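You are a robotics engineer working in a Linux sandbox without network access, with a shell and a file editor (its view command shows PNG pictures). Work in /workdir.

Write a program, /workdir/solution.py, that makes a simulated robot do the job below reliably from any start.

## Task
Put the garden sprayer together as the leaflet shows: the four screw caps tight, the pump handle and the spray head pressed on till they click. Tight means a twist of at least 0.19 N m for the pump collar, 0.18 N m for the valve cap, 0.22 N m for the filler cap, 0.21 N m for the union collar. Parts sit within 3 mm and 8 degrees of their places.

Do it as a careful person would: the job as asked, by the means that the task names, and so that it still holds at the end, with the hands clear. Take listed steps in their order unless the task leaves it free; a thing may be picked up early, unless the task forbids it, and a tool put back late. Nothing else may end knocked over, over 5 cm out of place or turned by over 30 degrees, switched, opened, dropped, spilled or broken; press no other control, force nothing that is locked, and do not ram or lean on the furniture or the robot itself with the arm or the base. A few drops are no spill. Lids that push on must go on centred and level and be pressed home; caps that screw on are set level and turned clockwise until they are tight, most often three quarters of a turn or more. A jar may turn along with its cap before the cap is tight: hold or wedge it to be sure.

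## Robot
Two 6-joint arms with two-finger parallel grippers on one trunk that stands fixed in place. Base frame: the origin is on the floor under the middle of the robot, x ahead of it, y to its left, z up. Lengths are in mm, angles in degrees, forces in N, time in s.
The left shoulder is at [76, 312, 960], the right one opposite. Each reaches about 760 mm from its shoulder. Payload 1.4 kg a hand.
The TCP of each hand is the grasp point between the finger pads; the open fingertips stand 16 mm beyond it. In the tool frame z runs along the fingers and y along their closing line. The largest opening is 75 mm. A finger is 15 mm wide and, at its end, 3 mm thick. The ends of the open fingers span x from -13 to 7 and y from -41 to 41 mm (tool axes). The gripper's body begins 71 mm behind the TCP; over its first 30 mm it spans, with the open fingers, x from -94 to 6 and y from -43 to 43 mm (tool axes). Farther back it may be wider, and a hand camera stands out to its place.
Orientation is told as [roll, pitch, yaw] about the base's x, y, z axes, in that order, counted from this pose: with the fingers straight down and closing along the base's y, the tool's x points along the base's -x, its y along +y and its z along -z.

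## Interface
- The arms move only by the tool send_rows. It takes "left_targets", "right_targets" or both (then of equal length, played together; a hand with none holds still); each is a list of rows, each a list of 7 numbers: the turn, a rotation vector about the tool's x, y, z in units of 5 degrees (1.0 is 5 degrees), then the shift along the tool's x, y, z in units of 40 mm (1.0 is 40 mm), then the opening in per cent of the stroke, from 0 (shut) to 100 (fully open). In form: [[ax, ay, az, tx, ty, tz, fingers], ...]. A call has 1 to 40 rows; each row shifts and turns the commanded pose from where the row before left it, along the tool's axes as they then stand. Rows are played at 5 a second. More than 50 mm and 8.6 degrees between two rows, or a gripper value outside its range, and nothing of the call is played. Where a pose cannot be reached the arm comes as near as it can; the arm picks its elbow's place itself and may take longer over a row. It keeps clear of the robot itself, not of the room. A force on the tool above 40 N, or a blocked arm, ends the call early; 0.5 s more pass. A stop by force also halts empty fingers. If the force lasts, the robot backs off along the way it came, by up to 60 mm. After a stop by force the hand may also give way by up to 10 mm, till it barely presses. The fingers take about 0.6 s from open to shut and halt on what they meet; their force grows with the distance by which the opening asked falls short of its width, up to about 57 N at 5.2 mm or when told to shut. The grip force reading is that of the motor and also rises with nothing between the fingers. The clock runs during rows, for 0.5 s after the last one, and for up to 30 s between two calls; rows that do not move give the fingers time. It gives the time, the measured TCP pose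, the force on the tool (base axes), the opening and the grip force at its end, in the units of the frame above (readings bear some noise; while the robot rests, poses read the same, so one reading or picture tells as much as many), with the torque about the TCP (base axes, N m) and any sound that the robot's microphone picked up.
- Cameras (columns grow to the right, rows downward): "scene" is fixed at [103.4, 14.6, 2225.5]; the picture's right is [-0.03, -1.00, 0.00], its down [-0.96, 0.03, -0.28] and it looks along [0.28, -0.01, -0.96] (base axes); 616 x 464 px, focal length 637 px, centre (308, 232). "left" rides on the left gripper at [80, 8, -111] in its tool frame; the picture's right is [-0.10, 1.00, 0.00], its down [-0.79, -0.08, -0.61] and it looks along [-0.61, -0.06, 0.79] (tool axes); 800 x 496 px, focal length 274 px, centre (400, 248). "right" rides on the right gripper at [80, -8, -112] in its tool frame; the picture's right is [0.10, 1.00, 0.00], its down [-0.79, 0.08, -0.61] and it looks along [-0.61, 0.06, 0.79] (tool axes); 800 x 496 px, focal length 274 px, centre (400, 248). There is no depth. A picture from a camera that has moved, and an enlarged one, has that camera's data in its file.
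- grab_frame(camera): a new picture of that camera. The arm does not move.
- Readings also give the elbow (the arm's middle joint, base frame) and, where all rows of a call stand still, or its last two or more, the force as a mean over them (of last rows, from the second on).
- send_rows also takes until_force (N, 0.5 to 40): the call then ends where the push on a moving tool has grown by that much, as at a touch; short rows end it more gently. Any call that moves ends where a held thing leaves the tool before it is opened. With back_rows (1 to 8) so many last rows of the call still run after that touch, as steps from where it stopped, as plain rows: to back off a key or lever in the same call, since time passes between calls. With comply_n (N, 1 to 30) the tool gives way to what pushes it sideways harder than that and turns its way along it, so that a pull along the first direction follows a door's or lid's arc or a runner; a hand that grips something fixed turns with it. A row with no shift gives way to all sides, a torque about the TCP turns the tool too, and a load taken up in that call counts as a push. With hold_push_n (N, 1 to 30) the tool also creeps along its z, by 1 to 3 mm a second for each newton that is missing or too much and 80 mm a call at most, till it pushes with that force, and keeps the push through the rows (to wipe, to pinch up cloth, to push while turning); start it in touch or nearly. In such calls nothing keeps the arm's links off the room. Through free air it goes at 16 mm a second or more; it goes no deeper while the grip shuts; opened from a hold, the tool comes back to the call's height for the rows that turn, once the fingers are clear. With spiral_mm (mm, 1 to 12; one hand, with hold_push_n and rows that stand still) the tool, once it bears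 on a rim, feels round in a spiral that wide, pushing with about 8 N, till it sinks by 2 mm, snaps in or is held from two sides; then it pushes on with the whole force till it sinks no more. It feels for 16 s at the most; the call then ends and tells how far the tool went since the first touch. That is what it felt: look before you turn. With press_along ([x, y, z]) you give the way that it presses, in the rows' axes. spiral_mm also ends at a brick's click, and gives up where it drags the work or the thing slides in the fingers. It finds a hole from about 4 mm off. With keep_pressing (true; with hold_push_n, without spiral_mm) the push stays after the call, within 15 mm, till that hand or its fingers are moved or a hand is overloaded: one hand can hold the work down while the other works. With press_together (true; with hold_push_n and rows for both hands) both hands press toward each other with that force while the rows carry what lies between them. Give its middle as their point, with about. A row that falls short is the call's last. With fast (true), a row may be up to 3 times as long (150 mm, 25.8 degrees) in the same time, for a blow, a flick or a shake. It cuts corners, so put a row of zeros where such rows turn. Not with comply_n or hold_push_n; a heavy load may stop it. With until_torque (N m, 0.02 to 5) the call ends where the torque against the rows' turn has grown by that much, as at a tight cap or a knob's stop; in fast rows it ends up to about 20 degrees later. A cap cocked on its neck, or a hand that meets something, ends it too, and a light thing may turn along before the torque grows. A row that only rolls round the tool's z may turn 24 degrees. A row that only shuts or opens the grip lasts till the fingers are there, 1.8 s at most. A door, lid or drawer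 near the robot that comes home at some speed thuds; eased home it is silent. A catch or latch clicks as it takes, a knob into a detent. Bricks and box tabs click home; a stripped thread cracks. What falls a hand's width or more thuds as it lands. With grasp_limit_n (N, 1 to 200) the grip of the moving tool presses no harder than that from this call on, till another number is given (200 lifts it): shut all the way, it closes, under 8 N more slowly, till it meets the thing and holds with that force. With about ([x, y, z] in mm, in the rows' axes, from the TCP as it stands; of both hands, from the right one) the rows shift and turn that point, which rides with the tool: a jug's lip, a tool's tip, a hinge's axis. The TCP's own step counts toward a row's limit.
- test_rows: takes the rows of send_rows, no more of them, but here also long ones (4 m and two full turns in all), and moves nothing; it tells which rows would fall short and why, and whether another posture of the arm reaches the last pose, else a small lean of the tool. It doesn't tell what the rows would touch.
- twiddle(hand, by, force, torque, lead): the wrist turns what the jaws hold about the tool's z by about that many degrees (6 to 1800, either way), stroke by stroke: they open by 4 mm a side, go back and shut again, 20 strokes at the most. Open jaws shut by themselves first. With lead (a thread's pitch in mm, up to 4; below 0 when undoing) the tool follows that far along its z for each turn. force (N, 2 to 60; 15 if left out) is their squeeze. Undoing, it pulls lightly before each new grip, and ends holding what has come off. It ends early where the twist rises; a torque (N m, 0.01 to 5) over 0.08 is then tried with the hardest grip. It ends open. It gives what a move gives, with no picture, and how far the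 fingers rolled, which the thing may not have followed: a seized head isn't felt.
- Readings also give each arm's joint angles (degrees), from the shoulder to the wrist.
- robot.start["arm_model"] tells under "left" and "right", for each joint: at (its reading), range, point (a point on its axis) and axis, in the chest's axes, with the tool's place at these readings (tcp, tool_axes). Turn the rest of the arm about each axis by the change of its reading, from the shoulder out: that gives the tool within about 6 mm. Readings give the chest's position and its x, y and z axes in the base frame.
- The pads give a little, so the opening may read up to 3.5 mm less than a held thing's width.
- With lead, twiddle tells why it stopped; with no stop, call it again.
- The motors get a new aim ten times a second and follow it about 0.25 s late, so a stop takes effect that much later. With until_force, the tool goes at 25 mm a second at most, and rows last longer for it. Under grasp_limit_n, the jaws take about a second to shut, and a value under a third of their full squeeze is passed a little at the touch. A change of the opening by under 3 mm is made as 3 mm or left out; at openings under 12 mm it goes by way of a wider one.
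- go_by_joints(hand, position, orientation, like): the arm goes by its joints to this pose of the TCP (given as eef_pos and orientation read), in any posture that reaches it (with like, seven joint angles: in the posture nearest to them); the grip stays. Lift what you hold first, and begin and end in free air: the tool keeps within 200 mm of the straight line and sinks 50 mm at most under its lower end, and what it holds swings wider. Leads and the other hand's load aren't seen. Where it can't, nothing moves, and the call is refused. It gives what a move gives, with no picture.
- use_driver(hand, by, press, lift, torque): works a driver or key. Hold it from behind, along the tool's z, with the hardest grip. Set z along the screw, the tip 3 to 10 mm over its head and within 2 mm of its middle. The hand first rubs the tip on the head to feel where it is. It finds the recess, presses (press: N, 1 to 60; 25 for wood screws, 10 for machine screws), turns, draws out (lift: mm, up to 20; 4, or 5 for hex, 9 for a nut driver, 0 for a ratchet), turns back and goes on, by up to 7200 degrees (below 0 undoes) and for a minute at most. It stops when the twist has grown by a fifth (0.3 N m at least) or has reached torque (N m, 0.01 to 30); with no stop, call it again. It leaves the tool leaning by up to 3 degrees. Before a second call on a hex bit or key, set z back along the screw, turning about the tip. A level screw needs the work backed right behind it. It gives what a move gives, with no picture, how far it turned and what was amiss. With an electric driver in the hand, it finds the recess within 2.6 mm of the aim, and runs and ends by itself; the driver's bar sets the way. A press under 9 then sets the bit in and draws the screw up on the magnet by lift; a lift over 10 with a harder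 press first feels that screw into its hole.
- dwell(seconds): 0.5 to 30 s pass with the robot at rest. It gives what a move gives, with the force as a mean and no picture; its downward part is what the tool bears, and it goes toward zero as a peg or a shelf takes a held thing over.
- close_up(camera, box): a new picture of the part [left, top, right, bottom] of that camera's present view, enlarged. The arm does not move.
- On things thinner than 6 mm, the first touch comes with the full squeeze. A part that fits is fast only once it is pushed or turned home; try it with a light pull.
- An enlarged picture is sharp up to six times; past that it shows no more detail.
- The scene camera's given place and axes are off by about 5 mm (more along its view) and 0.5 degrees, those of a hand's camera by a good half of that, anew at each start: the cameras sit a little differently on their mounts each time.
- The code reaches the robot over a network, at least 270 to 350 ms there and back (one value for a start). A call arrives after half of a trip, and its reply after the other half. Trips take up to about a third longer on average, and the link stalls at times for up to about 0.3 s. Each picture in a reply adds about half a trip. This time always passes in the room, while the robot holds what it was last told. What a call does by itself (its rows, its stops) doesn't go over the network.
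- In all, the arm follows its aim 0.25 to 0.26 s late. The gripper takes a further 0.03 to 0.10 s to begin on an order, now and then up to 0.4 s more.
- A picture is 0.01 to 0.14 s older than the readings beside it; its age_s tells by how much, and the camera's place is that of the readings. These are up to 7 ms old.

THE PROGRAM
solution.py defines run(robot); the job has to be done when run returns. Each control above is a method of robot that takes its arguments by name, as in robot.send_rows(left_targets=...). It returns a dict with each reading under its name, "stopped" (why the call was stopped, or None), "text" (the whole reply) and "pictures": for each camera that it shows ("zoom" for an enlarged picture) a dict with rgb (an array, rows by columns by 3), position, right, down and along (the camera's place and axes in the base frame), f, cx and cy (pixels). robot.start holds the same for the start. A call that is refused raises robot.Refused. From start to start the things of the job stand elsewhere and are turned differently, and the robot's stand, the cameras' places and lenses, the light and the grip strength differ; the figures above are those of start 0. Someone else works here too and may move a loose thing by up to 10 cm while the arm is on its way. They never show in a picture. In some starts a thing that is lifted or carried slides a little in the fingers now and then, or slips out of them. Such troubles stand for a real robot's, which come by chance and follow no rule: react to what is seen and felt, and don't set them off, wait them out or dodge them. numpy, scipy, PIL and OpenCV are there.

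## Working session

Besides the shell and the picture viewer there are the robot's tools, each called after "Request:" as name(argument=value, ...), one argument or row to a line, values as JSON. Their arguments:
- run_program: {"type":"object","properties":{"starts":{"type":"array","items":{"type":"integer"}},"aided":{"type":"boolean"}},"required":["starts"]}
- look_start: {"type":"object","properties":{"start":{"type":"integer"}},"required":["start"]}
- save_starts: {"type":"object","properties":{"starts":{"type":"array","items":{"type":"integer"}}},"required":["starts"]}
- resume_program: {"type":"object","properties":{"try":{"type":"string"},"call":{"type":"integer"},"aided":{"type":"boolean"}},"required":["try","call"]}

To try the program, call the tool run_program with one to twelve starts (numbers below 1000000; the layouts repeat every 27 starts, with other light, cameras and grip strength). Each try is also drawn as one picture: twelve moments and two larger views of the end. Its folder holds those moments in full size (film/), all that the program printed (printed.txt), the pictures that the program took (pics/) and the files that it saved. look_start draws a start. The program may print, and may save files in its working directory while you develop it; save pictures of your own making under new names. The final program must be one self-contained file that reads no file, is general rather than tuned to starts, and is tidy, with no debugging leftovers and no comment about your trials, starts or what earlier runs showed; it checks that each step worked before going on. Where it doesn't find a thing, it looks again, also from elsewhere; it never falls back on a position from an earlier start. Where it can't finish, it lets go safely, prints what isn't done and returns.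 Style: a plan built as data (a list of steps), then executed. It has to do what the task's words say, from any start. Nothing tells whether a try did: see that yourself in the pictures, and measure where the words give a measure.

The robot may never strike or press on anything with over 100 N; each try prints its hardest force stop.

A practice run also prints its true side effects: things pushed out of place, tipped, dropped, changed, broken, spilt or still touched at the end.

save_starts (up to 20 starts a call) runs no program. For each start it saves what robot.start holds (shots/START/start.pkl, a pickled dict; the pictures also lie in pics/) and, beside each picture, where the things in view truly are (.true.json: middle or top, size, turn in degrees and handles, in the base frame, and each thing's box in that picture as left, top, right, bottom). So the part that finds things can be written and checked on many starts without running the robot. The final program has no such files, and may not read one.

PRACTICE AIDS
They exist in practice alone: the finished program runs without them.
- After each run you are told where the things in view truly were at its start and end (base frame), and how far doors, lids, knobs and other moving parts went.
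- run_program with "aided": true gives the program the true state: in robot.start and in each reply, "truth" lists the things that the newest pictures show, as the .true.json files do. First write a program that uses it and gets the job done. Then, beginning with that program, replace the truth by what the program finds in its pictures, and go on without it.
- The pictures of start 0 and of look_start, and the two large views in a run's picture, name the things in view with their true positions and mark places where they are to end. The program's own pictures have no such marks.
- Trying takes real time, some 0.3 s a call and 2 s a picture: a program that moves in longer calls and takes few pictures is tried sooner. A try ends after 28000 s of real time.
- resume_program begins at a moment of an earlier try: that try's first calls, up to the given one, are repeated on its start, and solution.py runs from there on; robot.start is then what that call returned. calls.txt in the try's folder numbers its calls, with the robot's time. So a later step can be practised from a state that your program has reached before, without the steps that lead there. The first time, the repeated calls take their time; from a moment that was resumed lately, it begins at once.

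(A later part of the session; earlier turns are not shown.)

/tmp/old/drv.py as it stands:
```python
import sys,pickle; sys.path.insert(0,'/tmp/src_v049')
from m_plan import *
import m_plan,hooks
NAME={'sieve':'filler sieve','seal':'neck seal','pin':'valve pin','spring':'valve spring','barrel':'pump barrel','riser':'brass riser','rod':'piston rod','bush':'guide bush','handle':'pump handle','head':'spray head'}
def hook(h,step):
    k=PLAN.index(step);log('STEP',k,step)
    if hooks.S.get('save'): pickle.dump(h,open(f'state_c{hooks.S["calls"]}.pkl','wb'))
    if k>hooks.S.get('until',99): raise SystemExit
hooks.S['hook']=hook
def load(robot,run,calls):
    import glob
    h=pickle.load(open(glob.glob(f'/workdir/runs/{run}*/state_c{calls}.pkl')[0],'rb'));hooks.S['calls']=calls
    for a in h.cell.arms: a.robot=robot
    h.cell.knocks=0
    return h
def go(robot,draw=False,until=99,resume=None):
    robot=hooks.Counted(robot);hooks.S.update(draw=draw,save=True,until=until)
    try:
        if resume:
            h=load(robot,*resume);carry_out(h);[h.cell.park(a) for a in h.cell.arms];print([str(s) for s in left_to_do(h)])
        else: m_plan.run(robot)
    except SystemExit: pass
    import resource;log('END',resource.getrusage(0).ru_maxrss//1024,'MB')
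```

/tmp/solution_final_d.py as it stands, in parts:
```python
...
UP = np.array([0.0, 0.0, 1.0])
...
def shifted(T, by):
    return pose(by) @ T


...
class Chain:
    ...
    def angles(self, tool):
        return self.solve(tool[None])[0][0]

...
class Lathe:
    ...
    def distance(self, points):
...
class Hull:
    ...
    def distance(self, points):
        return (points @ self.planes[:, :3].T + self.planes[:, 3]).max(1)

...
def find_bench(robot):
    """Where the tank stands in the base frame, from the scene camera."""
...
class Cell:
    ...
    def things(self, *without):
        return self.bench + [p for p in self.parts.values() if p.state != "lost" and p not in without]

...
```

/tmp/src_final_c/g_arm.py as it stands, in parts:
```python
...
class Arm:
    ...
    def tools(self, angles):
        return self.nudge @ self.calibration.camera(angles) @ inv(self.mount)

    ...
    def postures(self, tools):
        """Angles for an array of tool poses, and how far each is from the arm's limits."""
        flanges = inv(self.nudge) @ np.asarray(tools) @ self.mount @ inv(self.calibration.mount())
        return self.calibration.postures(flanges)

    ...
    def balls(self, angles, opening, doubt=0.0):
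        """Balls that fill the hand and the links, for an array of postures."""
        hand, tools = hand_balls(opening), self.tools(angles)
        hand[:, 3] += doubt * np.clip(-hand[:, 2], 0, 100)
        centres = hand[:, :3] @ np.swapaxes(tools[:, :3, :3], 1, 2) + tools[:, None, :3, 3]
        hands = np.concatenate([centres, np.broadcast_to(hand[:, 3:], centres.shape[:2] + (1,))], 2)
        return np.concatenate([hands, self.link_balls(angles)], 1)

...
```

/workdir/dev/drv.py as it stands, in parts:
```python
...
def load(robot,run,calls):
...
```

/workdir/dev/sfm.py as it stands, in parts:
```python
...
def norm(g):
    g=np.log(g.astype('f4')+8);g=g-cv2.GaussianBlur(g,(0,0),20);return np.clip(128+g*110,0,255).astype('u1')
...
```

```bash
cd /workdir; cat runs/068_start261/calls.txt; sed -n 1,235p src/h_cell.py
```

```text
1 6.5 s go_by_joints
from g_arm import *
from scipy.spatial.distance import cdist
from hooks import log, draw  #D

# --------------------------------------------------------------------------------------
# The workcell: both arms at the bench, the room that they have, and what they see
# --------------------------------------------------------------------------------------


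def search(views, things, ways, members, others=(), count=4000):
    """Finds things from far off. The members (the views, or the things) move in the given ways."""
    random = np.random.default_rng(0)
    cameras_move = views[0] in members
    edges = [[Edges(view, thing, list(things) + list(others), 14 if cameras_move else 9)
              for thing in things if thing.crisp] for view in views]
    edges = [(view, group) for view, group in zip(views, edges) if sum(map(len, group))]
    centre = members[0].pose[:3, 3]
    guesses = random.normal(size=(count, ways.shape[1])) * 1.1
    for blur, keep, jitter in ((7, 60, 0.25), (3.5, 20, 0.1), (2, 2, 0)):
        moves = moves_of((-1 if cameras_move else 1) * guesses @ ways.T, centre)
        scores = sum(likeness(view, group, moves, blur) / len(edges) for view, group in edges)
        best = guesses[np.argsort(0.002 * np.sum(guesses ** 2, 1) - scores)[:keep]]
        guesses = np.vstack([best] + [best + jitter * random.normal(size=best.shape) * random.random((keep, 1))
                                      for _ in range(1500 // keep)])
    move = moves_of(best[:1] @ ways.T, centre)[0]
    for member in members:
        member.pose = move @ member.pose


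def settle_part(views, part, ways, others):
    """Fits a part from where it is expected and, if it may be far off, from where a search puts it."""
    moves = ways[:3] + np.cross(ways[3:].T, apply(part.pose, part.skin[::20])[:, None]).transpose(0, 2, 1)
    reach = 2.5 * np.linalg.norm(moves, ord=2, axis=(1, 2)).max()
    starts, found = [part.pose], []
    if reach > 4:
        search(views, [part], ways, [part], others, 3000)
        starts.append(part.pose)
    for part.pose in starts:
        fit = Fit(views, [part], [([part], ways * min(1.0, 4 / reach))], (min(reach, 3.5), 1.5), others)
        found.append((fit.support()[0] - 0.02 * len(found), part.pose))
    part.pose = max(found, key=lambda each: each[0])[1]


def find_bench(robot):
    """Where the tank stands in the base frame, from the scene camera."""
    picture = robot.start["pictures"]["scene"]
    for _ in range(3):
        best = 0.0, None
        for x, y in ((x, y) for y in (-70, 60, -200, 190) for x in (540, 440, 640)):
            things = make_bench()
            view = View(picture, shifted(camera_pose(picture), [-x, -y, 0]))
            search([view], things, twists(view.eye, [40, 50, 0], 0), [view])
            fit = Fit([view], things, [([view], twists(view.eye, 10, 0.5))], (12, 6), step=4)
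            best = max(best, (fit.support()[0], view), key=lambda found: found[0])
            if best[0] > 0.7:
                break
        if best[0] > 0.35:
            centre = np.array([0, 0, TANK_TOP])
            return (apply(camera_pose(picture) @ inv(best[1].pose), centre) - centre) * [1, 1, 0]
        picture = robot.grab_frame(camera="scene")["pictures"]["scene"]
    raise Trouble("the sprayer's bench isn't in sight")


class Cell:
    APART = 30.0

    def __init__(self, robot):
        origin = find_bench(robot)
        self.bench = make_bench()
        self.parts = {name: Part(name) for name in OUTLINES}
        self.arms = [Arm(robot, side, origin) for side in ("left", "right")]
        self.mast = make_mast(origin)
        self.surroundings = make_surroundings(origin, [arm.chain.base for arm in self.arms])
        self.unseen = Thing("unseen", [block((-260, 200), (-480, 480), (TABLE, 905))], crisp=False)
        self.random, self.wary, self.knocks = np.random.default_rng(1), True, 0

    def other(self, arm):
        return self.arms[arm is self.arms[0]]

    def things(self, *without):
        return self.bench + [p for p in self.parts.values() if p.state != "lost" and p not in without]

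    # ---- room to move

    def clearance(self, arm, postures, opening=None, load=None, without=(), alone=False, enough=25.0, doubt=0.0):
        """The room that an arm has in each of the postures, with a load (part, pose in the hand)."""
        postures = np.atleast_2d(postures)
        balls = arm.balls(postures, arm.opening if opening is None else opening, doubt)
        if load:
            skin = apply(load[1], load[0].skin[::1 + len(load[0].skin) // 150])
            tools = arm.tools(postures)
            skin = skin @ np.swapaxes(tools[:, :3, :3], 1, 2) + tools[:, None, :3, 3]
            balls = np.concatenate([np.pad(skin, ((0, 0), (0, 0), (0, 1))), balls], 1)
            without = (*without, load[0])
        centres, radii = balls[..., :3].reshape(-1, 3), balls[..., 3].ravel()
        room = radii + enough
        for thing in self.things(*without) + [self.mast] + [self.unseen] * self.wary:
            room = np.minimum(room, thing.distance(centres, radii + enough))
        hand = np.tile(np.arange(balls.shape[1]) < balls.shape[1] - 11, len(balls))
        room[hand] = np.minimum(room[hand], self.surroundings.distance(centres[hand], radii[hand] + enough))
        room = room - radii
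        if not alone:
            other = self.other(arm)
            theirs = other.balls(other.angles[None], other.opening)[0]
            near = np.nonzero(cdist(centres, theirs[-60:, :3]).min(1) < 190)[0]
            apart = (cdist(centres[near], theirs[:, :3]) - theirs[:, 3]).min(1) - radii[near]
            room[near] = np.minimum(room[near], apart - self.APART)
        return room.reshape(len(postures), -1).min(1)

    def between(self, arm, a, b, pace):
        """Postures from a to b along a straight line of the joints, pace mm apart at the most."""
        tools = arm.chain.tool(np.linspace(a, b, 9))
        length = sum(max(distance, 3 * turn) for distance, turn in map(gap, tools, tools[1:]))
        return np.linspace(a, b, 2 + int(length / pace))[1:]

    def route(self, arm, goal, margin):
        """Corners of a way through free air to a posture, or None."""
        load = (arm.load, arm.in_hand) if arm.load else None
        ends = np.array([arm.angles, goal])
        at_ends = self.clearance(arm, ends, load=load, enough=margin + 1)

        def free(a, b):
            way = self.between(arm, a, b, 12.0)
            away = np.abs(way[:, None] - ends).max(2)
            needed = np.minimum(margin, np.min(at_ends - 1 + 0.8 * away, axis=1))
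            return all((self.clearance(arm, way[i::3], load=load, enough=margin + 1) >= needed[i::3]).all()
                       for i in range(min(3, len(way))))

        if free(*ends):
            return [goal]
        trees = [[[ends[0]]], [[goal]]]
        low, high = arm.chain.limits[:, 0] + 6, arm.chain.limits[:, 1] - 6
        low[0], high[0], low[2] = -90, 90, 12
        for attempt in range(400):
            grown, facing = trees[attempt % 2], trees[1 - attempt % 2]
            stem = grown[self.random.integers(len(grown))] if attempt > 20 else grown[0]
            shift = self.random.normal(size=3) * 40 + UP * self.random.uniform(0, 120)
            tip = arm.posture(shifted(arm.tools(stem[-1]), shift))
            tip += self.random.random() * (ends[1 - attempt % 2] - tip) * 0.4 * (attempt % 4 > 1)
            tip = np.clip(tip + self.random.normal(size=6) * min(attempt, 60) / 4, low, high)
            if not free(stem[-1], tip):
                continue
            grown.append(stem + [tip])
            for branch in sorted(facing, key=lambda way: np.abs(way[-1] - tip).max())[:2]:
                if free(tip, branch[-1]):
                    corners = (grown[-1] + branch[::-1])[::-1 if attempt % 2 else 1]
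                    for i in range(len(corners) - 2, 0, -1):
                        if free(corners[i - 1], corners[i + 1]):
                            del corners[i]
                    return corners[1:]
        return None

    def travel(self, arm, tool, margin=15.0, opening=None):
        """Moves an arm through free air to a pose. The fingers narrow to the opening first, or widen to it last."""
        arm.nudge = np.eye(4)
        if opening is not None and opening < arm.opening - 3:
            arm.grip(opening)
        for _ in range(3):
            arm.resync()
            corners = self.route(arm, arm.posture(tool), margin)
            if corners is None:
                raise Trouble(f"the {arm.side} arm has no free way")
            postures = []
            for a, b in zip([arm.angles] + corners, corners):
                count = len(self.between(arm, a, b, 18.0 if arm.load else 26.0)) + 1
                shares = (1 - np.cos(np.linspace(0, np.pi, count + 1)[1:])) / 2
                postures += list(a + shares[:, None] * (b - a)) + [b]
            openings = [arm.asked] * (len(postures) - 1) + [arm.asked if opening is None else opening] * 2
            stopped = arm.play(postures + [None], openings)
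            log("travel", arm.side, len(corners), len(postures), np.round(gap(arm.tool, tool), 2), stopped)  #D
            if not stopped and gap(arm.tool, tool)[0] < 10:
                return
            if stopped or gap(arm.tool, tool)[0] > 16:
                arm.retrace(postures)
            if "force on the tool" in str(stopped):
                self.knocks += 1
                break
        raise Trouble(f"the {arm.side} arm doesn't get where it should")

    def park(self, arm):
        """Takes an arm out of the way, to above its own base."""
        home = np.array([15.0 if arm.side == "left" else -15.0, -5, 100, 60, 0, 0])
        if np.abs(arm.angles - home).max() > 10:
            self.travel(arm, arm.tools(home))

    # ---- seeing

    def viewpoint(self, arm, target, cost, room=25.0, keep_off=None, sights=None, raised=0.42):
        """A tool pose from which the arm's camera sees the target, with the least cost.

        The cost is a function of the directions of sight, the distances and the postures.
        """
        count, random = 3000, self.random
        bearing, dip = random.uniform(-np.pi, np.pi, count), np.radians(random.uniform(5, 85, count))
        sight = np.column_stack([np.cos(dip) * np.cos(bearing), np.cos(dip) * np.sin(bearing), -np.sin(dip)])
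        side = np.column_stack([-np.sin(bearing), np.cos(bearing), 0 * dip])
        cameras = np.stack([side, np.cross(sight, side), sight], -1)
        cameras = (cameras @ rot(np.outer(random.uniform(-0.9, 0.9, count), UP))
                   @ rot(np.column_stack([random.uniform(-0.12, 0.12, count) - raised,
                                          random.uniform(-0.3, 0.3, count), 0 * dip])))
        distance = random.uniform(220, 400, count)
        tools = np.tile(np.eye(4), (count, 1, 1))
        tools[:, :3, :3], tools[:, :3, 3] = cameras, target - sight * distance[:, None]
        tools = tools @ inv(arm.mount)
        postures, slack = arm.postures(tools)
        costs = cost(sight, distance, postures) + np.abs(postures - arm.angles).max(1) / 300
        sights = np.array([target]) if sights is None else sights
        hiding = self.things() + self.other(arm).blinds() if keep_off is None else keep_off[1]
        best = 0.0, None
        for batch in np.array_split([i for i in np.argsort(costs) if slack[i] > 8][:400], 20):
            if not len(batch):
                break
            for i in batch[self.clearance(arm, postures[batch], alone=keep_off is not None, enough=room + 1) > room]:
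                if keep_off and self.nearest(arm, postures[i], keep_off[0]) < room + self.APART:
                    continue
                eye = (tools[i] @ arm.mount)[:3, 3]
                near = sights + (12 if keep_off is None else 2) * unit(eye - sights)
                seen = 1 - np.any([thing.hides(eye, near) for thing in hiding], axis=0).mean()
                best = max(best, (seen - costs[i] / 4 + 100, tools[i]), key=lambda found: found[0])
                if best[0] >= 101 - costs[i] / 4:
                    return best[1]
        if best[1] is None:
            raise Trouble(f"the {arm.side} arm has no place to look from")
        return best[1]

    def nearest(self, arm, posture, balls):
        mine = arm.balls(posture[None], arm.opening)[0]
        return (cdist(mine[:, :3], balls[:, :3]) - balls[:, 3] - mine[:, 3:]).min()

    def landmarks(self):
        return self.bench + [p for p in self.parts.values() if p.state == "fitted" and p.known]

    def fit(self, views, freedoms, reaches, sought=()):
        """Fits to the landmarks, which have some play, and to the sought things."""
        marks = [thing for thing in self.landmarks() if thing not in sought]
```

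Request:
save_starts(
  starts=[261],
)

```text
shots/261: start.pkl, pics/000_scene.true.json, pics/000_right.true.json, pics/000_left.true.json
```

View /workdir/runs/068_start261/film.png

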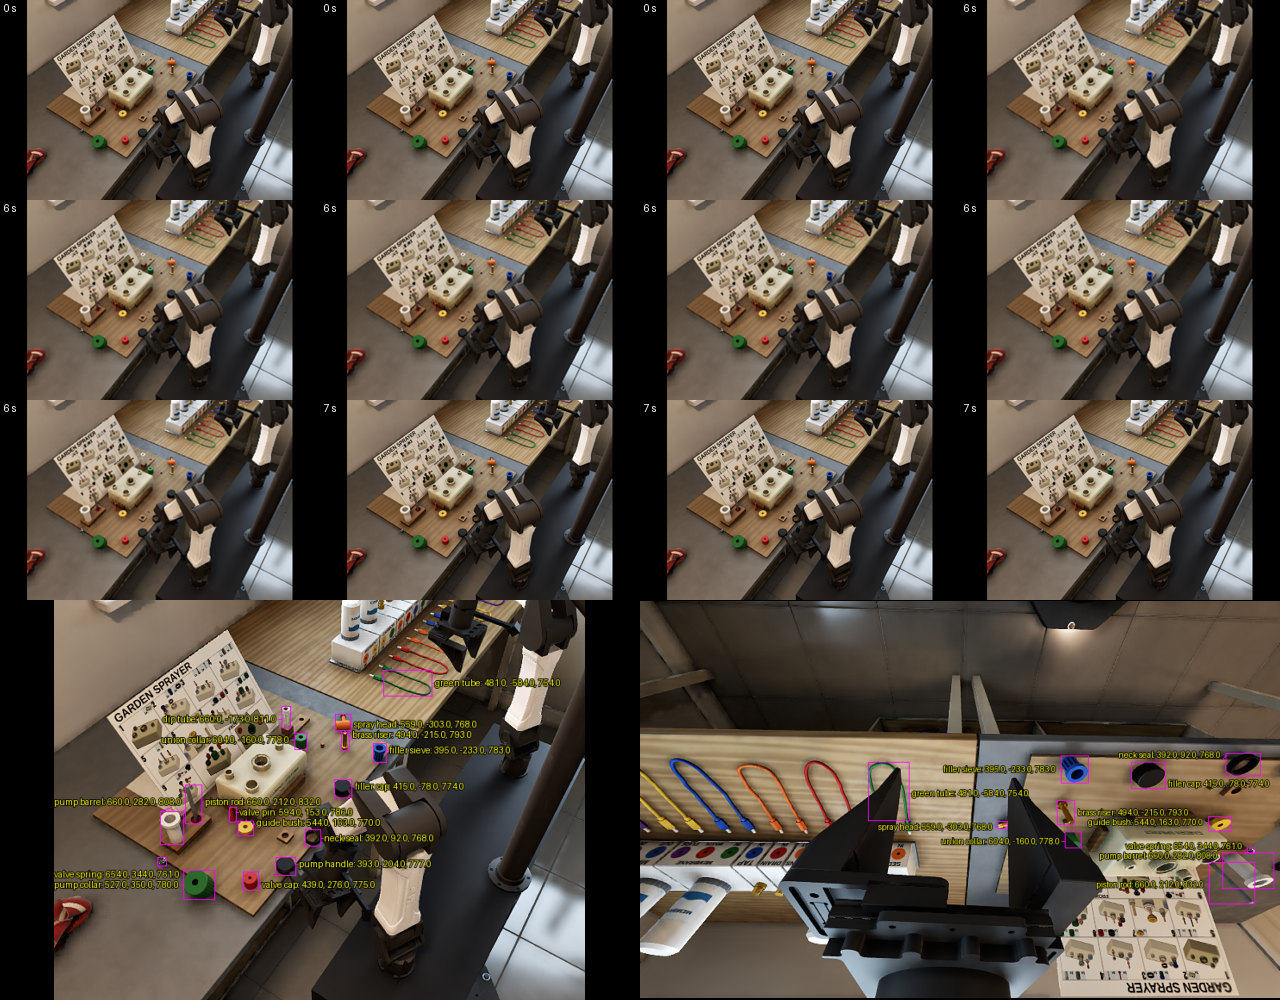

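```bash
cd /workdir; sed -n 1,150p src/g_arm.py; grep -n "def make_mast" -A22 src/f_shapes.py; cat src/b_chain.py | sed -n 1,90p
```

```text
from f_shapes import *
from hooks import log, draw, S  #D

# --------------------------------------------------------------------------------------
# One arm: its readings, its rows and its camera
# --------------------------------------------------------------------------------------


class Trouble(Exception):
    """A step did not go as it should."""


class Impasse(Trouble):
    """A trouble that trying the step again would not mend."""


def camera_pose(picture):
    axes = np.column_stack([picture["right"], picture["down"], picture["along"]])
    return pose(picture["position"], Rotation.from_matrix(axes).as_matrix())


class Arm:
    """Poses given to an arm and told by it are true ones, in the bench's frame.

    Friction keeps each motor short of its aim by a band, on the side that it came from, the
    load adds a lag, and the link trails the motor by the gear's play. The arm keeps track of
    all three, and aims beyond the posture that is wanted.
    """

    BANDS = np.array([0.04, 0.11, 0.09, 0.66, 0.51, 0.50])
    BANDS_PER_LEAN = np.array([0, 0.0043, 0, 0, 0, 0])
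    PLAY = np.array([0.12, 0.06, 0.02, 0.01, 0.075, 0.045])
    # Degrees for each N m by which the motors yield, and by which the links bend beyond them.
    GIVE = np.array([0.11, 0.105, 0.145, 4.65, 4.65, 4.65])
    FLEX = np.array([0.04, 0.045, 0.07, 0.24, 0.24, 0.1])
    MOST_GIVE = 19.0

    def __init__(self, robot, side, bench):
        self.robot, self.side = robot, side
        start = robot.start
        self.chain = Chain(start["arm_model"][side], np.array(start["chest position"], float))
        self.read(start)
        self.angles = self.motors
        self.first_picture = start["pictures"][side]
        self.mount = inv(self.told) @ camera_pose(self.first_picture)
        self.calibration = Calibration(self.chain, self.mount, bench)
        self.aim, self.lag, self.unsure = self.angles.copy(), np.zeros(6), 9.0
        self.asked, self.adrift = STROKE, True
        self.load, self.in_hand, self.grasp, self.least_opening, self.way_out = None, np.eye(4), None, 0.0, None
        self.nudge = np.eye(4)

    def read(self, reply):
        def mine(name):
            return np.array(reply[f"{self.side}_{name}"], float)
        turn = Rotation.from_euler("xyz", mine("orientation"), degrees=True).as_matrix()
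        self.told = pose(mine("eef_pos"), turn @ TOOL_DOWN)
        self.motors = self.chain.angles(self.told)
        self.opening = float(mine("gripper_width"))
        self.joint_readings = mine("joint angles").tolist()
        self.force, self.moment = mine("contact_force"), mine("moment")
        self.sound = str(reply.get("heard", ""))

    # ---- where it is

    def tools(self, angles):
        return self.nudge @ self.calibration.camera(angles) @ inv(self.mount)

    @property
    def tool(self):
        return self.tools(self.angles)

    @property
    def camera(self):
        return self.tool @ self.mount

    def postures(self, tools):
        """Angles for an array of tool poses, and how far each is from the arm's limits."""
        flanges = inv(self.nudge) @ np.asarray(tools) @ self.mount @ inv(self.calibration.mount())
        return self.calibration.postures(flanges)

    def posture(self, tool):
        return self.postures(tool[None])[0][0]

    def trail(self, origin):
        """Lets the links follow the motors from where they were."""
        self.angles = np.clip(origin, self.motors - self.PLAY, self.motors + self.PLAY)
        if self.load:
            self.load.pose = self.tool @ self.in_hand

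    def locate(self, camera):
        """Takes the camera's pose as seen, for the moves near the present posture."""
        self.nudge = camera @ inv(self.calibration.camera(self.angles))
        if self.load:
            self.load.pose = self.tool @ self.in_hand

    def take(self, part, grasp):
        """Takes note of a part that the fingers have shut on, and so have centred or squashed."""
        self.load, self.grasp, self.in_hand, part.state = part, grasp, inv(self.tool) @ part.pose, "held"
        self.in_hand[1, 3] -= apply(self.in_hand, grasp.point)[1] + grasp.aside
        opening = min(self.opening, 0.5 * grasp.width) if grasp.soft else self.opening
        self.least_opening = opening - min(0.5 * opening, 8.0)
        if grasp.soft:
            line = self.in_hand[1, :3]
            part.solids[0].place = pose(rotation=np.eye(3) - (1 - (opening + 0.5) / grasp.width) * np.outer(line, line))

    def unload(self):
        self.load.solids[0].place = np.eye(4)
        self.load.lose()
        self.load = None

    def hold(self, place):
        """Takes the load's pose as seen."""
        self.load.pose, self.in_hand = place, inv(self.tool) @ place

    def link_balls(self, angles):
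        """Balls that fill the links, for an array of postures."""
        joints = self.chain.frames(angles + self.calibration.values[:6])[0]
        joints = apply(self.calibration.stand(), joints)
        balls = [np.concatenate([joints[:, link] + share * (joints[:, link + 1] - joints[:, link]),
                                 np.full((len(joints), 1), radius)], 1)
                 for link, shares, radius in ((1, (0.3, 0.55, 0.8), 55), (2, np.linspace(0, 1, 7), 46), (3, (0.5,), 42))
                 for share in shares]
        return np.stack(balls, 1)

    def balls(self, angles, opening, doubt=0.0):
        """Balls that fill the hand and the links, for an array of postures."""
        hand, tools = hand_balls(opening), self.tools(angles)
        hand[:, 3] += doubt * np.clip(-hand[:, 2], 0, 100)
        centres = hand[:, :3] @ np.swapaxes(tools[:, :3, :3], 1, 2) + tools[:, None, :3, 3]
        hands = np.concatenate([centres, np.broadcast_to(hand[:, 3:], centres.shape[:2] + (1,))], 2)
        return np.concatenate([hands, self.link_balls(angles)], 1)

    def blinds(self, angles=None, opening=None):
        """The hand and the links, as things that hide others."""
        angles = self.angles if angles is None else angles
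        links = self.link_balls(angles[None])[0, :, :3]
        tubes = [Lathe([(0, -35), (38, -35), (38, length + 35), (0, length + 35)], axis_pose(a, b - a))
                 for a, b in ((links[0], links[3]), (links[3], links[9]), (links[9], links[10]))
                 for length in [np.linalg.norm(b - a)]]
        solids = hand_solids(self.opening if opening is None else opening)
        return [Thing("hand", solids, self.tools(angles), crisp=False), Thing("links", tubes, crisp=False)]

    # ---- moving

    def bands(self, angles):
        return self.BANDS + self.BANDS_PER_LEAN * max(angles[1], 0)

    def aims(self, postures, openings):
        """Aims that take the joints through the postures, with the fingers' openings.

63:def make_mast(bench):
64-    """The post between the arms that bears the scene camera."""
65-    return Thing("mast", [post(-bench[0], -bench[1], 70, 0, 2200)], crisp=False)
66-
67-
68-def make_surroundings(bench, shoulders):
69-    """Room for the hands to keep out of: the robot's stand and shoulders, and what lies beside the board."""
70-    stand = [block((-400 - bench[0], 170 - bench[0]), (-900, 900), (0, 905))]
71-    stand += [post(x - bench[0], y - bench[1], 55, 0, z + 50) for x, y, z in shoulders]
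72-    beside = [block((-400, 500), (500, 900), (TABLE, 830)), block((-400, 500), (-900, -500), (TABLE, 800)),
73-              block((0, 500), (-900, -520), (TABLE, 1080))]
74-    return Thing("surroundings", stand + beside, crisp=False)
75-
76-
77-# --------------------------------------------------------------------------------------
78-# The sprayer's parts. Each has its origin at its foot and its z up, as it is when fitted.
79-# --------------------------------------------------------------------------------------
80-
81-
82-def cap_outline(radius, height, inner, hole, chamfer=1.2):
83-    return [(inner, 0), (radius, 0), (radius, height - chamfer), (radius - chamfer, height),
84-            (hole, height), (hole, height - 4), (inner, height - 4)]
85-
from a_geom import *

# --------------------------------------------------------------------------------------
# Arm kinematics
# --------------------------------------------------------------------------------------


class Chain:
    """Closed-form kinematics of one arm, with its measures taken from the arm model.

    Its six angles are: heading, shoulder, elbow, wrist pitch, wrist yaw and roll, in degrees;
    with all of them zero the arm stands straight up.
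    """

    JOINTS = [0, 1, 3, 4, 5, 6]

    def __init__(self, model, chest):
        points = np.array(model["point"])[self.JOINTS] + chest
        axes = np.array(model["axis"])[self.JOINTS]
        tool = pose(np.array(model["tcp"]) + chest, np.array(model["tool_axes"]).T)
        x, z = tool[:3, 0], tool[:3, 2]
        wrist = points[5] + z * np.dot(points[4] - points[5], z)
        self.base = np.array([points[0, 0], points[0, 1], points[1, 2]])
        self.shoulder = np.linalg.norm(points[1] - self.base)
        self.upper = np.linalg.norm(points[2] - points[1])
        self.fore = np.linalg.norm(points[3] - points[2])
        self.neck = np.linalg.norm(wrist - points[3])
        self.hand = np.array([np.dot(tool[:3, 3] - wrist, x), 0, np.dot(tool[:3, 3] - wrist, z)])
        angles = self.solve(tool[None])[0][0]
        signs = np.sign(np.sum(self.frames(angles)[1] * axes, axis=1))
        span = np.array(model["range"])[self.JOINTS] - np.array(model["at"])[self.JOINTS, None]
        self.limits = np.sort(angles[:, None] + signs[:, None] * span, axis=1)

    def solve(self, tools):
        """Angles for an array of tool poses, and by how many mm the arm is short of stretched."""
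        R, z = tools[:, :3, :3], tools[:, :3, 2]
        wrist = tools[:, :3, 3] - R @ self.hand - self.base
        heading = np.arctan2(wrist[:, 1], wrist[:, 0])
        out = np.stack([np.cos(heading), np.sin(heading), 0 * heading], 1)
        side = np.stack([-out[:, 1], out[:, 0], 0 * heading], 1)
        pitch = np.arctan2(np.sum(z * out, 1), z[:, 2]) % (2 * np.pi)
        yaw = np.arcsin(np.clip(np.sum(z * side, 1), -1, 1))
        ahead = out * np.cos(pitch)[:, None] - UP * np.sin(pitch)[:, None]
        roll = np.arctan2(-np.sum(ahead * R[:, :, 1], 1), np.sum(ahead * R[:, :, 0], 1))
        r = np.hypot(wrist[:, 0], wrist[:, 1]) - self.shoulder - self.neck * np.sin(pitch)
        h = wrist[:, 2] - self.neck * np.cos(pitch)
        far = np.hypot(r, h)
        cosine = (far ** 2 - self.upper ** 2 - self.fore ** 2) / (2 * self.upper * self.fore)
        elbow = np.arccos(np.clip(cosine, -1, 1))
        lean = np.arctan2(r, h) - np.arctan2(self.fore * np.sin(elbow),
                                             self.upper + self.fore * np.cos(elbow))
        angles = np.stack([heading, lean, elbow, pitch - lean - elbow, yaw, roll], 1)
        return np.degrees(angles), self.upper + self.fore - far

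    def slack(self, tools):
        """How far each pose is from the nearest limit of the arm, in degrees or mm."""
        angles, spare = self.solve(tools)
        room = np.minimum(angles - self.limits[:, 0], self.limits[:, 1] - angles).min(axis=1)
        return np.minimum(room, spare)

    def angles(self, tool):
        return self.solve(tool[None])[0][0]

    def frames(self, angles):
        """Joint points, joint axes and the tool pose; angles may be an array of postures."""
        q = np.radians(np.asarray(angles, float))
        heading, yaw, roll = q[..., 0, None], q[..., 4, None], q[..., 5, None]
        zero = 0 * heading
        out = np.concatenate([np.cos(heading), np.sin(heading), zero], -1)
        side = np.concatenate([-np.sin(heading), np.cos(heading), zero], -1)
        leans = np.cumsum(q[..., 1:4], -1)[..., None]
        links = out[..., None, :] * np.sin(leans) + UP * np.cos(leans)
        base = self.base + zero
        shoulder = base + self.shoulder * out
        elbow = shoulder + self.upper * links[..., 0, :]
        bend = elbow + self.fore * links[..., 1, :]
        wrist = bend + self.neck * links[..., 2, :]
        ahead = np.cross(side, links[..., 2, :])
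        z = links[..., 2, :] * np.cos(yaw) + side * np.sin(yaw)
        x = ahead * np.cos(roll) + np.cross(z, ahead) * np.sin(roll)
        tool = np.zeros(q.shape[:-1] + (4, 4))
        tool[..., :3, :3] = np.stack([x, np.cross(z, x), z], -1)
        tool[..., :3, 3] = wrist + tool[..., :3, :3] @ self.hand
        tool[..., 3, 3] = 1
        points = np.stack([base, shoulder, elbow, bend, wrist, wrist], -2)
        axes = np.stack([UP + zero, side, side, side, -ahead, z], -2)
        return points, axes, tool

    def tool(self, angles):
        return self.frames(angles)[2]
```

```bash
cd /workdir; cat > /tmp/s261.py <<'E'
import sys,pickle;sys.path.insert(0,'/workdir/dev');sys.path.insert(0,'/workdir/src')
from drv import *
st=pickle.load(open('/workdir/shots/261/start.pkl','rb'))
for k in st:
    if k not in('pictures','text','arm_model'): print(k,st[k])
p=st['pictures']['scene'];print(p['position'],p['along'],p['f'])
class R:
    start=st
    def grab_frame(s,camera): return st
print(find_bench(R()))
E
python /tmp/s261.py; cat runs/068_start261/printed.txt; ls runs/068_start261/pics
```

```text
stopped None
time_s 0.0
left_eef_pos [233.7, 278.7, 808.4]
left_orientation [19.3, 3.5, -25.7]
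left_contact_force [-0.5, 1.6, 0.0]
left_moment [0.0, -0.02, -0.01]
left_gripper_width 75.0
left_finger_force 0.1
left_joint angles [25.4, 7.2, 0.0, 143.9, 32.3, 109.4, -0.3]
left_elbow [108.1, 277.1, 1222.2]
right_eef_pos [276.3, -439.0, 1011.8]
right_orientation [-0.5, 0.1, -0.6]
right_contact_force [0.8, -0.2, 0.3]
right_moment [-0.02, 0.01, -0.02]
right_gripper_width 75.0
right_finger_force 0.1
right_joint angles [-27.9, 5.2, 0.0, 91.9, 82.7, 90.5, -27.3]
right_elbow [98.8, -320.8, 1222.9]
chest position [-0.0, -0.0, 960.0]
chest axes [[1.0, 0.0004, 0.0], [-0.0004, 1.0, 0.0], [0.0, 0.0, 1.0]]
[ -68.1  743.  1845.1] [ 0.36 -0.54 -0.76] 637.4
[595.48  13.26   0.  ]
Nothing is done: the left arm has no free way
000_left.json
000_left.png
000_right.json
000_right.png
000_scene.json
000_scene.png
```

```bash
cd /workdir; grep -n "def resync" -A24 src/g_arm.py; cat > /tmp/s261b.py <<'E'
import sys,pickle,glob,time;sys.path.insert(0,'/workdir/dev');sys.path.insert(0,'/workdir/src')
from drv import *
for f in sorted(glob.glob('/workdir/shots/*/start.pkl')):
    st=pickle.load(open(f,'rb'))
    for s in ('left','right'):
        p=st[s+'_eef_pos']
        if p[2]<960: print(f.split('/')[-2],s,p,st[s+'_orientation'])
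print(len(glob.glob('/workdir/shots/*/start.pkl')),'starts')
st=pickle.load(open('/workdir/shots/261/start.pkl','rb'))
class R:
    start=st
c=Cell(R());a=c.arms[0]
print(a.angles.round(1),a.chain.limits.round().tolist())
def parts(q):
    b=a.balls(q[None],a.opening)[0]
    out={}
    for t in c.things()+[c.mast,c.unseen,c.surroundings]:
        bb=b[:-11] if t is c.surroundings else b
        d=t.distance(bb[:,:3],bb[:,3]+40)-bb[:,3]
        if d.min()<39: out[t.name]=(round(d.min()),int(d.argmin()),len(b))
    return out
for dz in (0,20,50,100,150,200):
    q,sl=a.postures(shifted(a.tool,UP*dz)[None]);print(dz,q[0].round(),sl.round(),parts(q[0]))
home=np.array([15.0,-5,100,60,0,0])
for s in np.linspace(0,1,11):
    q=a.angles+s*(home-a.angles);print(round(s,1),a.tools(q)[:3,3].round(),parts(q))
E
python /tmp/s261b.py
```

```text
212:    def resync(self):
213-        """If the robot's commanded pose isn't known for sure, sets it anew to where the arm is."""
214-        if not self.adrift:
215-            return
216-        turn = Rotation.from_matrix(self.told[:3, :3] @ TOOL_DOWN).as_euler("xyz", degrees=True)
217-        aim = self.motors
218-        try:
219-            self.read(self.robot.go_by_joints(hand=self.side, position=self.told[:3, 3].tolist(),
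220-                                              orientation=turn.tolist(), like=self.joint_readings))
221-        except self.robot.Refused:
222-            log("resync refused")  #D
223-            return
224-        self.aim, self.lag, self.unsure, self.adrift = aim, np.zeros(6), 9.0, False
225-
226-    def retrace(self, postures):
227-        """Goes back a little along the postures that it has come by."""
228-        passed = postures[:np.argmin(np.abs(np.array(postures) - self.angles).max(1))]
229-        self.resync()
230-        self.play(passed[::-2][:5] + [None])
231-
232-    def line(self, tool, pace, start=None):
233-        """Postures along the straight line to a tool pose, pace mm apart at the most."""
234-        start = self.tool if start is None else start
235-        distance, turn = gap(start, tool)
236-        count = 1 + int(max(distance / pace, turn / min(6.0, pace / 2)))
261 left [233.7, 278.7, 808.4] [19.3, 3.5, -25.7]
35 starts
[-25.4   7.2 130.2  46.   19.3   0.3] [[-173.0, 148.0], [-88.0, 118.0], [-12.0, 161.0], [-74.0, 102.0], [-88.0, 88.0], [-118.0, 118.0]]
0 [-25.   7. 130.  46.  19.   0.] [31.] {'table': (30, 76, 197), 'unseen': (-3, 71, 197), 'surroundings': (-1, 185, 197)}
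20 [-25.   3. 128.  52.  19.   0.] [33.] {'unseen': (-3, 71, 197), 'surroundings': (9, 185, 197)}
50 [-25.  -2. 125.  60.  19.   0.] [36.] {'unseen': (4, 58, 197), 'surroundings': (9, 185, 197)}
100 [-25.  -7. 117.  74.  19.   0.] [28.] {'surroundings': (14, 185, 197)}
150 [-25. -10. 108.  86.  19.   0.] [16.] {}
200 [-25. -10.  97.  97.  19.   0.] [5.] {}
0.0 [-362.  265.  808.] {'table': (30, 76, 197), 'unseen': (-3, 71, 197), 'surroundings': (-1, 185, 197)}
0.1 [-345.  266.  818.] {'unseen': (-18, 71, 197), 'surroundings': (5, 185, 197)}
0.2 [-328.  269.  829.] {'unseen': (-20, 58, 197), 'surroundings': (13, 185, 197)}
0.3 [-312.  274.  841.] {'unseen': (-17, 134, 197), 'surroundings': (22, 185, 197)}
0.4 [-296.  282.  855.] {'unseen': (-14, 128, 197), 'surroundings': (32, 185, 197)}
0.5 [-281.  292.  871.] {'unseen': (-12, 121, 197)}
0.6 [-268.  304.  887.] {'unseen': (-15, 96, 197)}
0.7 [-257.  318.  905.] {'unseen': (-16, 76, 197)}
0.8 [-248.  333.  924.] {'unseen': (-1, 79, 197)}
0.9 [-241.  350.  944.] {'unseen': (20, 79, 197)}
1.0 [-236.  367.  965.] {}
```

```bash
cd /workdir; python - <<'E'
import glob,json,numpy as np
seen={}
for f in glob.glob('runs/*/pics/000_left.json')+glob.glob('shots/*/pics/000_left.json'):
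    s=f.split('/')[1].split('start')[-1]
    try: seen[s]=[json.load(open(f.replace('left',k))) for k in ('left','right')]
    except Exception as e: pass
print(len(seen))
for k,name in enumerate(('left','right')):
    P=np.array([v[k]['position'] for v in seen.values()]);A=np.array([v[k]['along'] for v in seen.values()])
    m,a=np.median(P,0),np.median(A,0);print(name,m,a)
    for s,p,al in zip(seen,P,A):
        if np.linalg.norm(p-m)>90 or np.linalg.norm(al-a)>0.2: print('  ',s,p.round(),al.round(2))
E
sed -n 150,211p src/g_arm.py; sed -n 232,275p src/g_arm.py
```

```text
62
left [ 195.05  437.25 1123.3 ] [ 0.60835 -0.0512  -0.79205]
   233 [ 180.   95. 1124.] [ 0.62 -0.06 -0.79]
   247 [ 183.   85. 1123.] [ 0.62 -0.06 -0.78]
   246 [ 233.  250. 1124.] [ 0.61 -0.07 -0.79]
   219 [ 231.  252. 1124.] [ 0.61 -0.07 -0.79]
   248 [ 223.  150. 1124.] [ 0.61 -0.08 -0.79]
   260 [ 178.  102. 1124.] [ 0.62 -0.06 -0.78]
   249 [ 218.  268. 1123.] [ 0.61 -0.07 -0.79]
   226 [ 216.  165. 1124.] [ 0.61 -0.07 -0.79]
   165 [ 202.  190. 1123.] [ 0.62 -0.06 -0.79]
   261 [155. 284. 921.] [ 0.6  -0.06 -0.8 ]
   273 [ 231.  252. 1124.] [ 0.61 -0.07 -0.79]
   259 [ 218.  162. 1123.] [ 0.62 -0.06 -0.78]
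   3 [ 198.  194. 1124.] [ 0.61 -0.07 -0.79]
   33 [ 197.  194. 1124.] [ 0.61 -0.07 -0.79]
   26 [ 231.  252. 1124.] [ 0.61 -0.07 -0.79]
   11 [ 224.  147. 1124.] [ 0.61 -0.07 -0.79]
   6 [ 246.  284. 1123.] [ 0.62 -0.07 -0.79]
   30 [ 229.  256. 1124.] [ 0.61 -0.07 -0.79]
   32 [ 216.  165. 1124.] [ 0.61 -0.07 -0.79]
   4 [ 180.   92. 1124.] [ 0.61 -0.08 -0.79]
right [ 195.9 -182.3 1124.7] [ 0.61045  0.0649  -0.7891 ]
   246 [ 187.  -61. 1126.] [ 0.61  0.07 -0.79]
   219 [ 190.  -47. 1126.] [ 0.61  0.07 -0.79]
   256 [ 189. -463. 1125.] [ 0.61  0.05 -0.79]
   248 [ 190. -453. 1125.] [ 0.61  0.05 -0.79]
   249 [ 212. -416. 1124.] [ 0.6   0.05 -0.8 ]
   226 [ 189. -456. 1123.] [ 0.61  0.05 -0.79]
   165 [ 191.  -53. 1126.] [ 0.61  0.07 -0.79]
   261 [ 197. -444. 1124.] [ 0.61  0.05 -0.79]
   253 [ 189. -455. 1123.] [ 0.61  0.04 -0.79]
   192 [ 187.  -62. 1126.] [ 0.61  0.07 -0.79]
   273 [ 189.  -58. 1125.] [ 0.61  0.07 -0.79]
   259 [ 179. -466. 1123.] [ 0.61  0.05 -0.79]
   3 [ 190.  -52. 1126.] [ 0.61  0.07 -0.79]
   23 [ 195. -442. 1125.] [ 0.6   0.05 -0.8 ]
   33 [ 188.  -65. 1124.] [ 0.61  0.07 -0.79]
   5 [ 192. -453. 1125.] [ 0.61  0.05 -0.79]
   26 [ 185.  -77. 1124.] [ 0.61  0.07 -0.79]
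   27 [ 190. -458. 1125.] [ 0.61  0.05 -0.79]
   13 [ 188. -462. 1125.] [ 0.61  0.05 -0.79]
   6 [ 189.  -54. 1125.] [ 0.61  0.07 -0.79]
   14 [ 181. -464. 1124.] [ 0.61  0.05 -0.79]
   30 [ 191.  -46. 1126.] [ 0.61  0.07 -0.79]
   24 [ 197. -444. 1124.] [ 0.6   0.05 -0.79]
   7 [ 169. -481. 1125.] [ 0.61  0.05 -0.79]
   0 [ 187. -455. 1124.] [ 0.61  0.05 -0.79]
   31 [ 153. -498. 1125.] [ 0.61  0.05 -0.79]
   20 [ 187. -455. 1123.] [ 0.61  0.05 -0.79]
   10 [ 190. -456. 1123.] [ 0.61  0.05 -0.79]
   18 [ 197. -445. 1124.] [ 0.61  0.05 -0.79]
   32 [ 190. -452. 1124.] [ 0.61  0.05 -0.79]
   12 [ 141. -514. 1125.] [ 0.61  0.05 -0.79]
   1 [ 175. -477. 1125.] [ 0.61  0.05 -0.79]
   28 [ 176. -478. 1126.] [ 0.61  0.05 -0.79]

        Also tells in which sense each joint moves last, and from where.
        """
        aims, widths, now, sense, origin = [self.aim], [], self.angles, np.zeros(6), self.angles
        for wanted, opening in zip(postures, openings):
            aim = aims[-1]
            if wanted is not None:
                moved = np.abs(wanted - now) > 0.02 + 0.15 * self.BANDS
                origin = np.where(moved & (np.sign(wanted - now) != sense), now, origin)
                sense, now = np.where(moved, np.sign(wanted - now), sense), np.where(moved, wanted, now)
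                aim = now + self.lag + (self.bands(now) + self.PLAY) * sense
            distance, turn = gap(*self.chain.tool(np.array([aims[-1], aim])))
            count = 1 + int(max(distance / 42, turn / 7.5))
            aims += list(np.linspace(aims[-1], aim, count + 1)[1:])
            widths += [opening] * count
        return np.array(aims), widths, sense, origin

    def play(self, postures, openings=None, touching=False, **options):
        """Moves through the postures; None holds still. Tells why it was stopped, if it was."""
        openings = [self.asked] * len(postures) if openings is None else openings
        aims, widths, sense, origin = self.aims(postures, openings)
        tools = self.chain.tool(aims)
        steps = np.linalg.inv(tools[:-1]) @ tools[1:]
        rows = np.column_stack([np.degrees(rotvec(steps[:, :3, :3])) / 5, steps[:, :3, 3] / 40,
                                100 * np.clip(np.array(widths) / STROKE, 0, 1)]).round(7)
        before = self.told
        for first in range(0, len(rows), 40):
            reply = self.robot.send_rows(**{self.side + "_targets": rows[first:first + 40].tolist()}, **options)
            self.read(reply)
            if self.load and ("snap" in self.sound or "click" in self.sound):
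                self.load.clicked = True
            halted = reply["stopped"] or ("out of reach" in reply["text"] and "out of reach")
            if halted:
                if self.load:
                    self.read(self.robot.dwell(seconds=1.0))
                break
        self.trail(origin)
        self.aim, self.asked = aims[-1], widths[-1]
        if halted:
            self.aim, self.adrift = self.motors + self.lag, True
        elif not touching and sense.any():
            self.learn_lag(sense, gap(before, self.told)[0])
        if self.load and self.opening < self.least_opening:
            name = self.load.name
            self.unload()
            raise Trouble(f"the {name} has slipped out of the fingers")
        return halted

    def learn_lag(self, sense, distance):
        """Each move ends with some scatter, so the lag is averaged over those at one place.

        A stop resets the robot's commanded pose; the next free move shows where that lies.
        """
        behind, bands = self.aim - self.motors - self.lag, self.bands(self.motors)
        surplus = behind - np.where(sense, bands * sense, np.clip(behind, -bands, bands))
        if self.adrift or np.abs(surplus).max() > 1.5:
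            self.aim, self.adrift = self.aim - surplus, True
            return
        self.unsure += 0.03 + (distance / 60) ** 2 + 4 * (np.abs(surplus).max() > 0.8)
        gain = self.unsure / (self.unsure + 1)
        self.lag, self.unsure = np.clip(self.lag + gain * surplus, -1.2, 1.2), gain

    def line(self, tool, pace, start=None):
        """Postures along the straight line to a tool pose, pace mm apart at the most."""
        start = self.tool if start is None else start
        distance, turn = gap(start, tool)
        count = 1 + int(max(distance / pace, turn / min(6.0, pace / 2)))
        postures, slack = self.postures([blend(start, tool, (i + 1) / count) for i in range(count)])
        if slack.min() < -0.5:
            raise Trouble(f"the {self.side} arm can't reach that far")
        return list(postures)

    def slide(self, tool, pace=10.0, **options):
        return self.play(self.line(tool, pace) + [None], **options)

    def approach(self, tool, run_up, point=None, within=0.8, tries=4):
        """Comes to a pose by a run-up, again and again till a point of it is near enough.

        The joints' friction is then alike each time, and the same when the move goes on.
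        """
        point = tool[:3, 3] if point is None else point
        for _ in range(tries):
            start = shifted(tool, run_up)
            self.play(self.line(start, 7.0) + self.line(tool, 3.5, start) + [None])
            miss = apply(self.tool @ inv(tool), point) - point
            log("   approach", miss, gap(self.tool, tool)[1], self.aim - self.motors)  #D
            if np.linalg.norm(miss * [1, 1, 0.5]) < within:
                return

    def upright_at(self, spot, height):
        """The tool pose that puts the held part upright over a spot, with its foot at a height."""
        foot = self.load.pose[:3, 3]
        return shifted(turned(self.tool, swing(self.load.axis, UP), foot), [*spot[:2], height] - foot)

    def hover(self, spot, height):
        self.approach(self.upright_at(spot, height), 9 * UP, spot + UP * height, 0.7)

    def wiggle(self, tool, radius):
        """Moves round a pose in a spiral, and back to it."""
        turns = np.linspace(0, 4 * np.pi, 25)
        radii = radius * np.interp(turns, [0, 2 * np.pi, 3.6 * np.pi, 4 * np.pi], [0.3, 0.8, 1, 0])
        tools = [shifted(tool, [r * np.cos(a), r * np.sin(a), 0]) for r, a in zip(radii, turns)]
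        self.play(list(self.postures(tools)[0]) + [None], touching=True)

    def swing_round(self, start, spot, first, last, pitch=0.0):
        """Postures that turn the tool clockwise round a spot, from one angle to another."""
```

Request:
save_starts(
  starts=[1000,1001,1002,1003,1004,1005,1006,1007,1008,1009,1010,1011,1012,1013,1014,1015,1016,1017,1018,1019],
)

```text
shots/1000: start.pkl, pics/000_scene.true.json, pics/000_right.true.json, pics/000_left.true.json
shots/1001: start.pkl, pics/000_scene.true.json, pics/000_right.true.json, pics/000_left.true.json
shots/1002: start.pkl, pics/000_scene.true.json, pics/000_right.true.json, pics/000_left.true.json
shots/1003: start.pkl, pics/000_scene.true.json, pics/000_right.true.json, pics/000_left.true.json
shots/1004: start.pkl, pics/000_scene.true.json, pics/000_right.true.json, pics/000_left.true.json
shots/1005: start.pkl, pics/000_scene.true.json, pics/000_right.true.json, pics/000_left.true.json
shots/1006: start.pkl, pics/000_scene.true.json, pics/000_right.true.json, pics/000_left.true.json
shots/1007: start.pkl, pics/000_scene.true.json, pics/000_right.true.json, pics/000_left.true.json
shots/1008: start.pkl, pics/000_scene.true.json, pics/000_right.true.json, pics/000_left.true.json
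shots/1009: start.pkl, pics/000_scene.true.json, pics/000_right.true.json, pics/000_left.true.json
shots/1010: start.pkl, pics/000_scene.true.json, pics/000_right.true.json, pics/000_left.true.json
shots/1011: start.pkl, pics/000_scene.true.json, pics/000_right.true.json, pics/000_left.true.json
shots/1012: start.pkl, pics/000_scene.true.json, pics/000_right.true.json, pics/000_left.true.json
shots/1013: start.pkl, pics/000_scene.true.json, pics/000_right.true.json, pics/000_left.true.json
shots/1014: start.pkl, pics/000_scene.true.json, pics/000_right.true.json, pics/000_left.true.json
shots/1015: start.pkl, pics/000_scene.true.json, pics/000_right.true.json, pics/000_left.true.json
shots/1016: start.pkl, pics/000_scene.true.json, pics/000_right.true.json, pics/000_left.true.json
shots/1017: start.pkl, pics/000_scene.true.json, pics/000_right.true.json, pics/000_left.true.json
shots/1018: start.pkl, pics/000_scene.true.json, pics/000_right.true.json, pics/000_left.true.json
shots/1019: start.pkl, pics/000_scene.true.json, pics/000_right.true.json, pics/000_left.true.json
```

```bash
cd /workdir; cat > /tmp/low.py <<'E'
import pickle,glob
for f in sorted(glob.glob('/workdir/shots/*/start.pkl'),key=lambda f:int(f.split('/')[-2])):
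    st=pickle.load(open(f,'rb'));n=int(f.split('/')[-2])
    odd=any(abs(st[s+'_eef_pos'][2]-1012)>8 or max(map(abs,st[s+'_orientation']))>4 for s in ('left','right'))
    if odd or n%27==18: print(n,n%27,[(st[s+'_eef_pos'],st[s+'_orientation']) for s in ('left','right')],st['pictures']['scene']['position'])
E
python /tmp/low.py; python - <<'E'
import glob,json
for f in sorted(glob.glob('/workdir/runs/*/pics/000_left.json')):
    s=int(f.split('/')[3].split('start')[-1].split('_')[0])
    if s%27==18: print(f,json.load(open(f))['position'])
E
ls runs | grep -E "start(18|45|72|99|126|153|180|207|234)$"
```

```text
18 18 [([243.1, 481.9, 1012.2], [0.3, 0.0, 0.5]), ([275.9, -438.6, 1011.6], [-0.5, 0.2, -0.6])] [ 256.2  114.  1889.7]
261 18 [([233.7, 278.7, 808.4], [19.3, 3.5, -25.7]), ([276.3, -439.0, 1011.8], [-0.5, 0.1, -0.6])] [ -68.1  743.  1845.1]
1001 2 [([272.5, 439.5, 1010.8], [0.2, 0.6, 0.4]), ([243.1, -477.5, 1031.9], [-0.5, 0.1, -0.5])] [ 259.7 -222.6 1870.7]
1005 6 [([301.5, 255.8, 1012.8], [-0.5, -0.3, -0.5]), ([400.4, -298.9, 884.3], [0.4, -0.5, 0.6])] [ 159.4 -105.2 1783.6]
1017 18 [([242.5, 480.7, 1012.3], [0.3, 0.1, 0.5]), ([274.4, -437.8, 1011.8], [-0.3, 0.4, -0.6])] [ 133.2  262.6 1831.3]
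/workdir/runs/068_start261/pics/000_left.json [155.0, 283.7, 920.6]
010_start72
023_start72
034_start153
049_start207
050_start207
052_start18
060_start234
```

Request:
save_starts(
  starts=[45,72,99,126,153,180,207,234,288,315,342,369],
)

```text
shots/45: start.pkl, pics/000_scene.true.json, pics/000_right.true.json, pics/000_left.true.json
shots/72: start.pkl, pics/000_scene.true.json, pics/000_right.true.json, pics/000_left.true.json
shots/99: start.pkl, pics/000_scene.true.json, pics/000_right.true.json, pics/000_left.true.json
shots/126: start.pkl, pics/000_scene.true.json, pics/000_right.true.json, pics/000_left.true.json
shots/153: start.pkl, pics/000_scene.true.json, pics/000_right.true.json, pics/000_left.true.json
shots/180: start.pkl, pics/000_scene.true.json, pics/000_right.true.json, pics/000_left.true.json
shots/207: start.pkl, pics/000_scene.true.json, pics/000_right.true.json, pics/000_left.true.json
shots/234: start.pkl, pics/000_scene.true.json, pics/000_right.true.json, pics/000_left.true.json
shots/288: start.pkl, pics/000_scene.true.json, pics/000_right.true.json, pics/000_left.true.json
shots/315: start.pkl, pics/000_scene.true.json, pics/000_right.true.json, pics/000_left.true.json
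shots/342: start.pkl, pics/000_scene.true.json, pics/000_right.true.json, pics/000_left.true.json
shots/369: start.pkl, pics/000_scene.true.json, pics/000_right.true.json, pics/000_left.true.json
```

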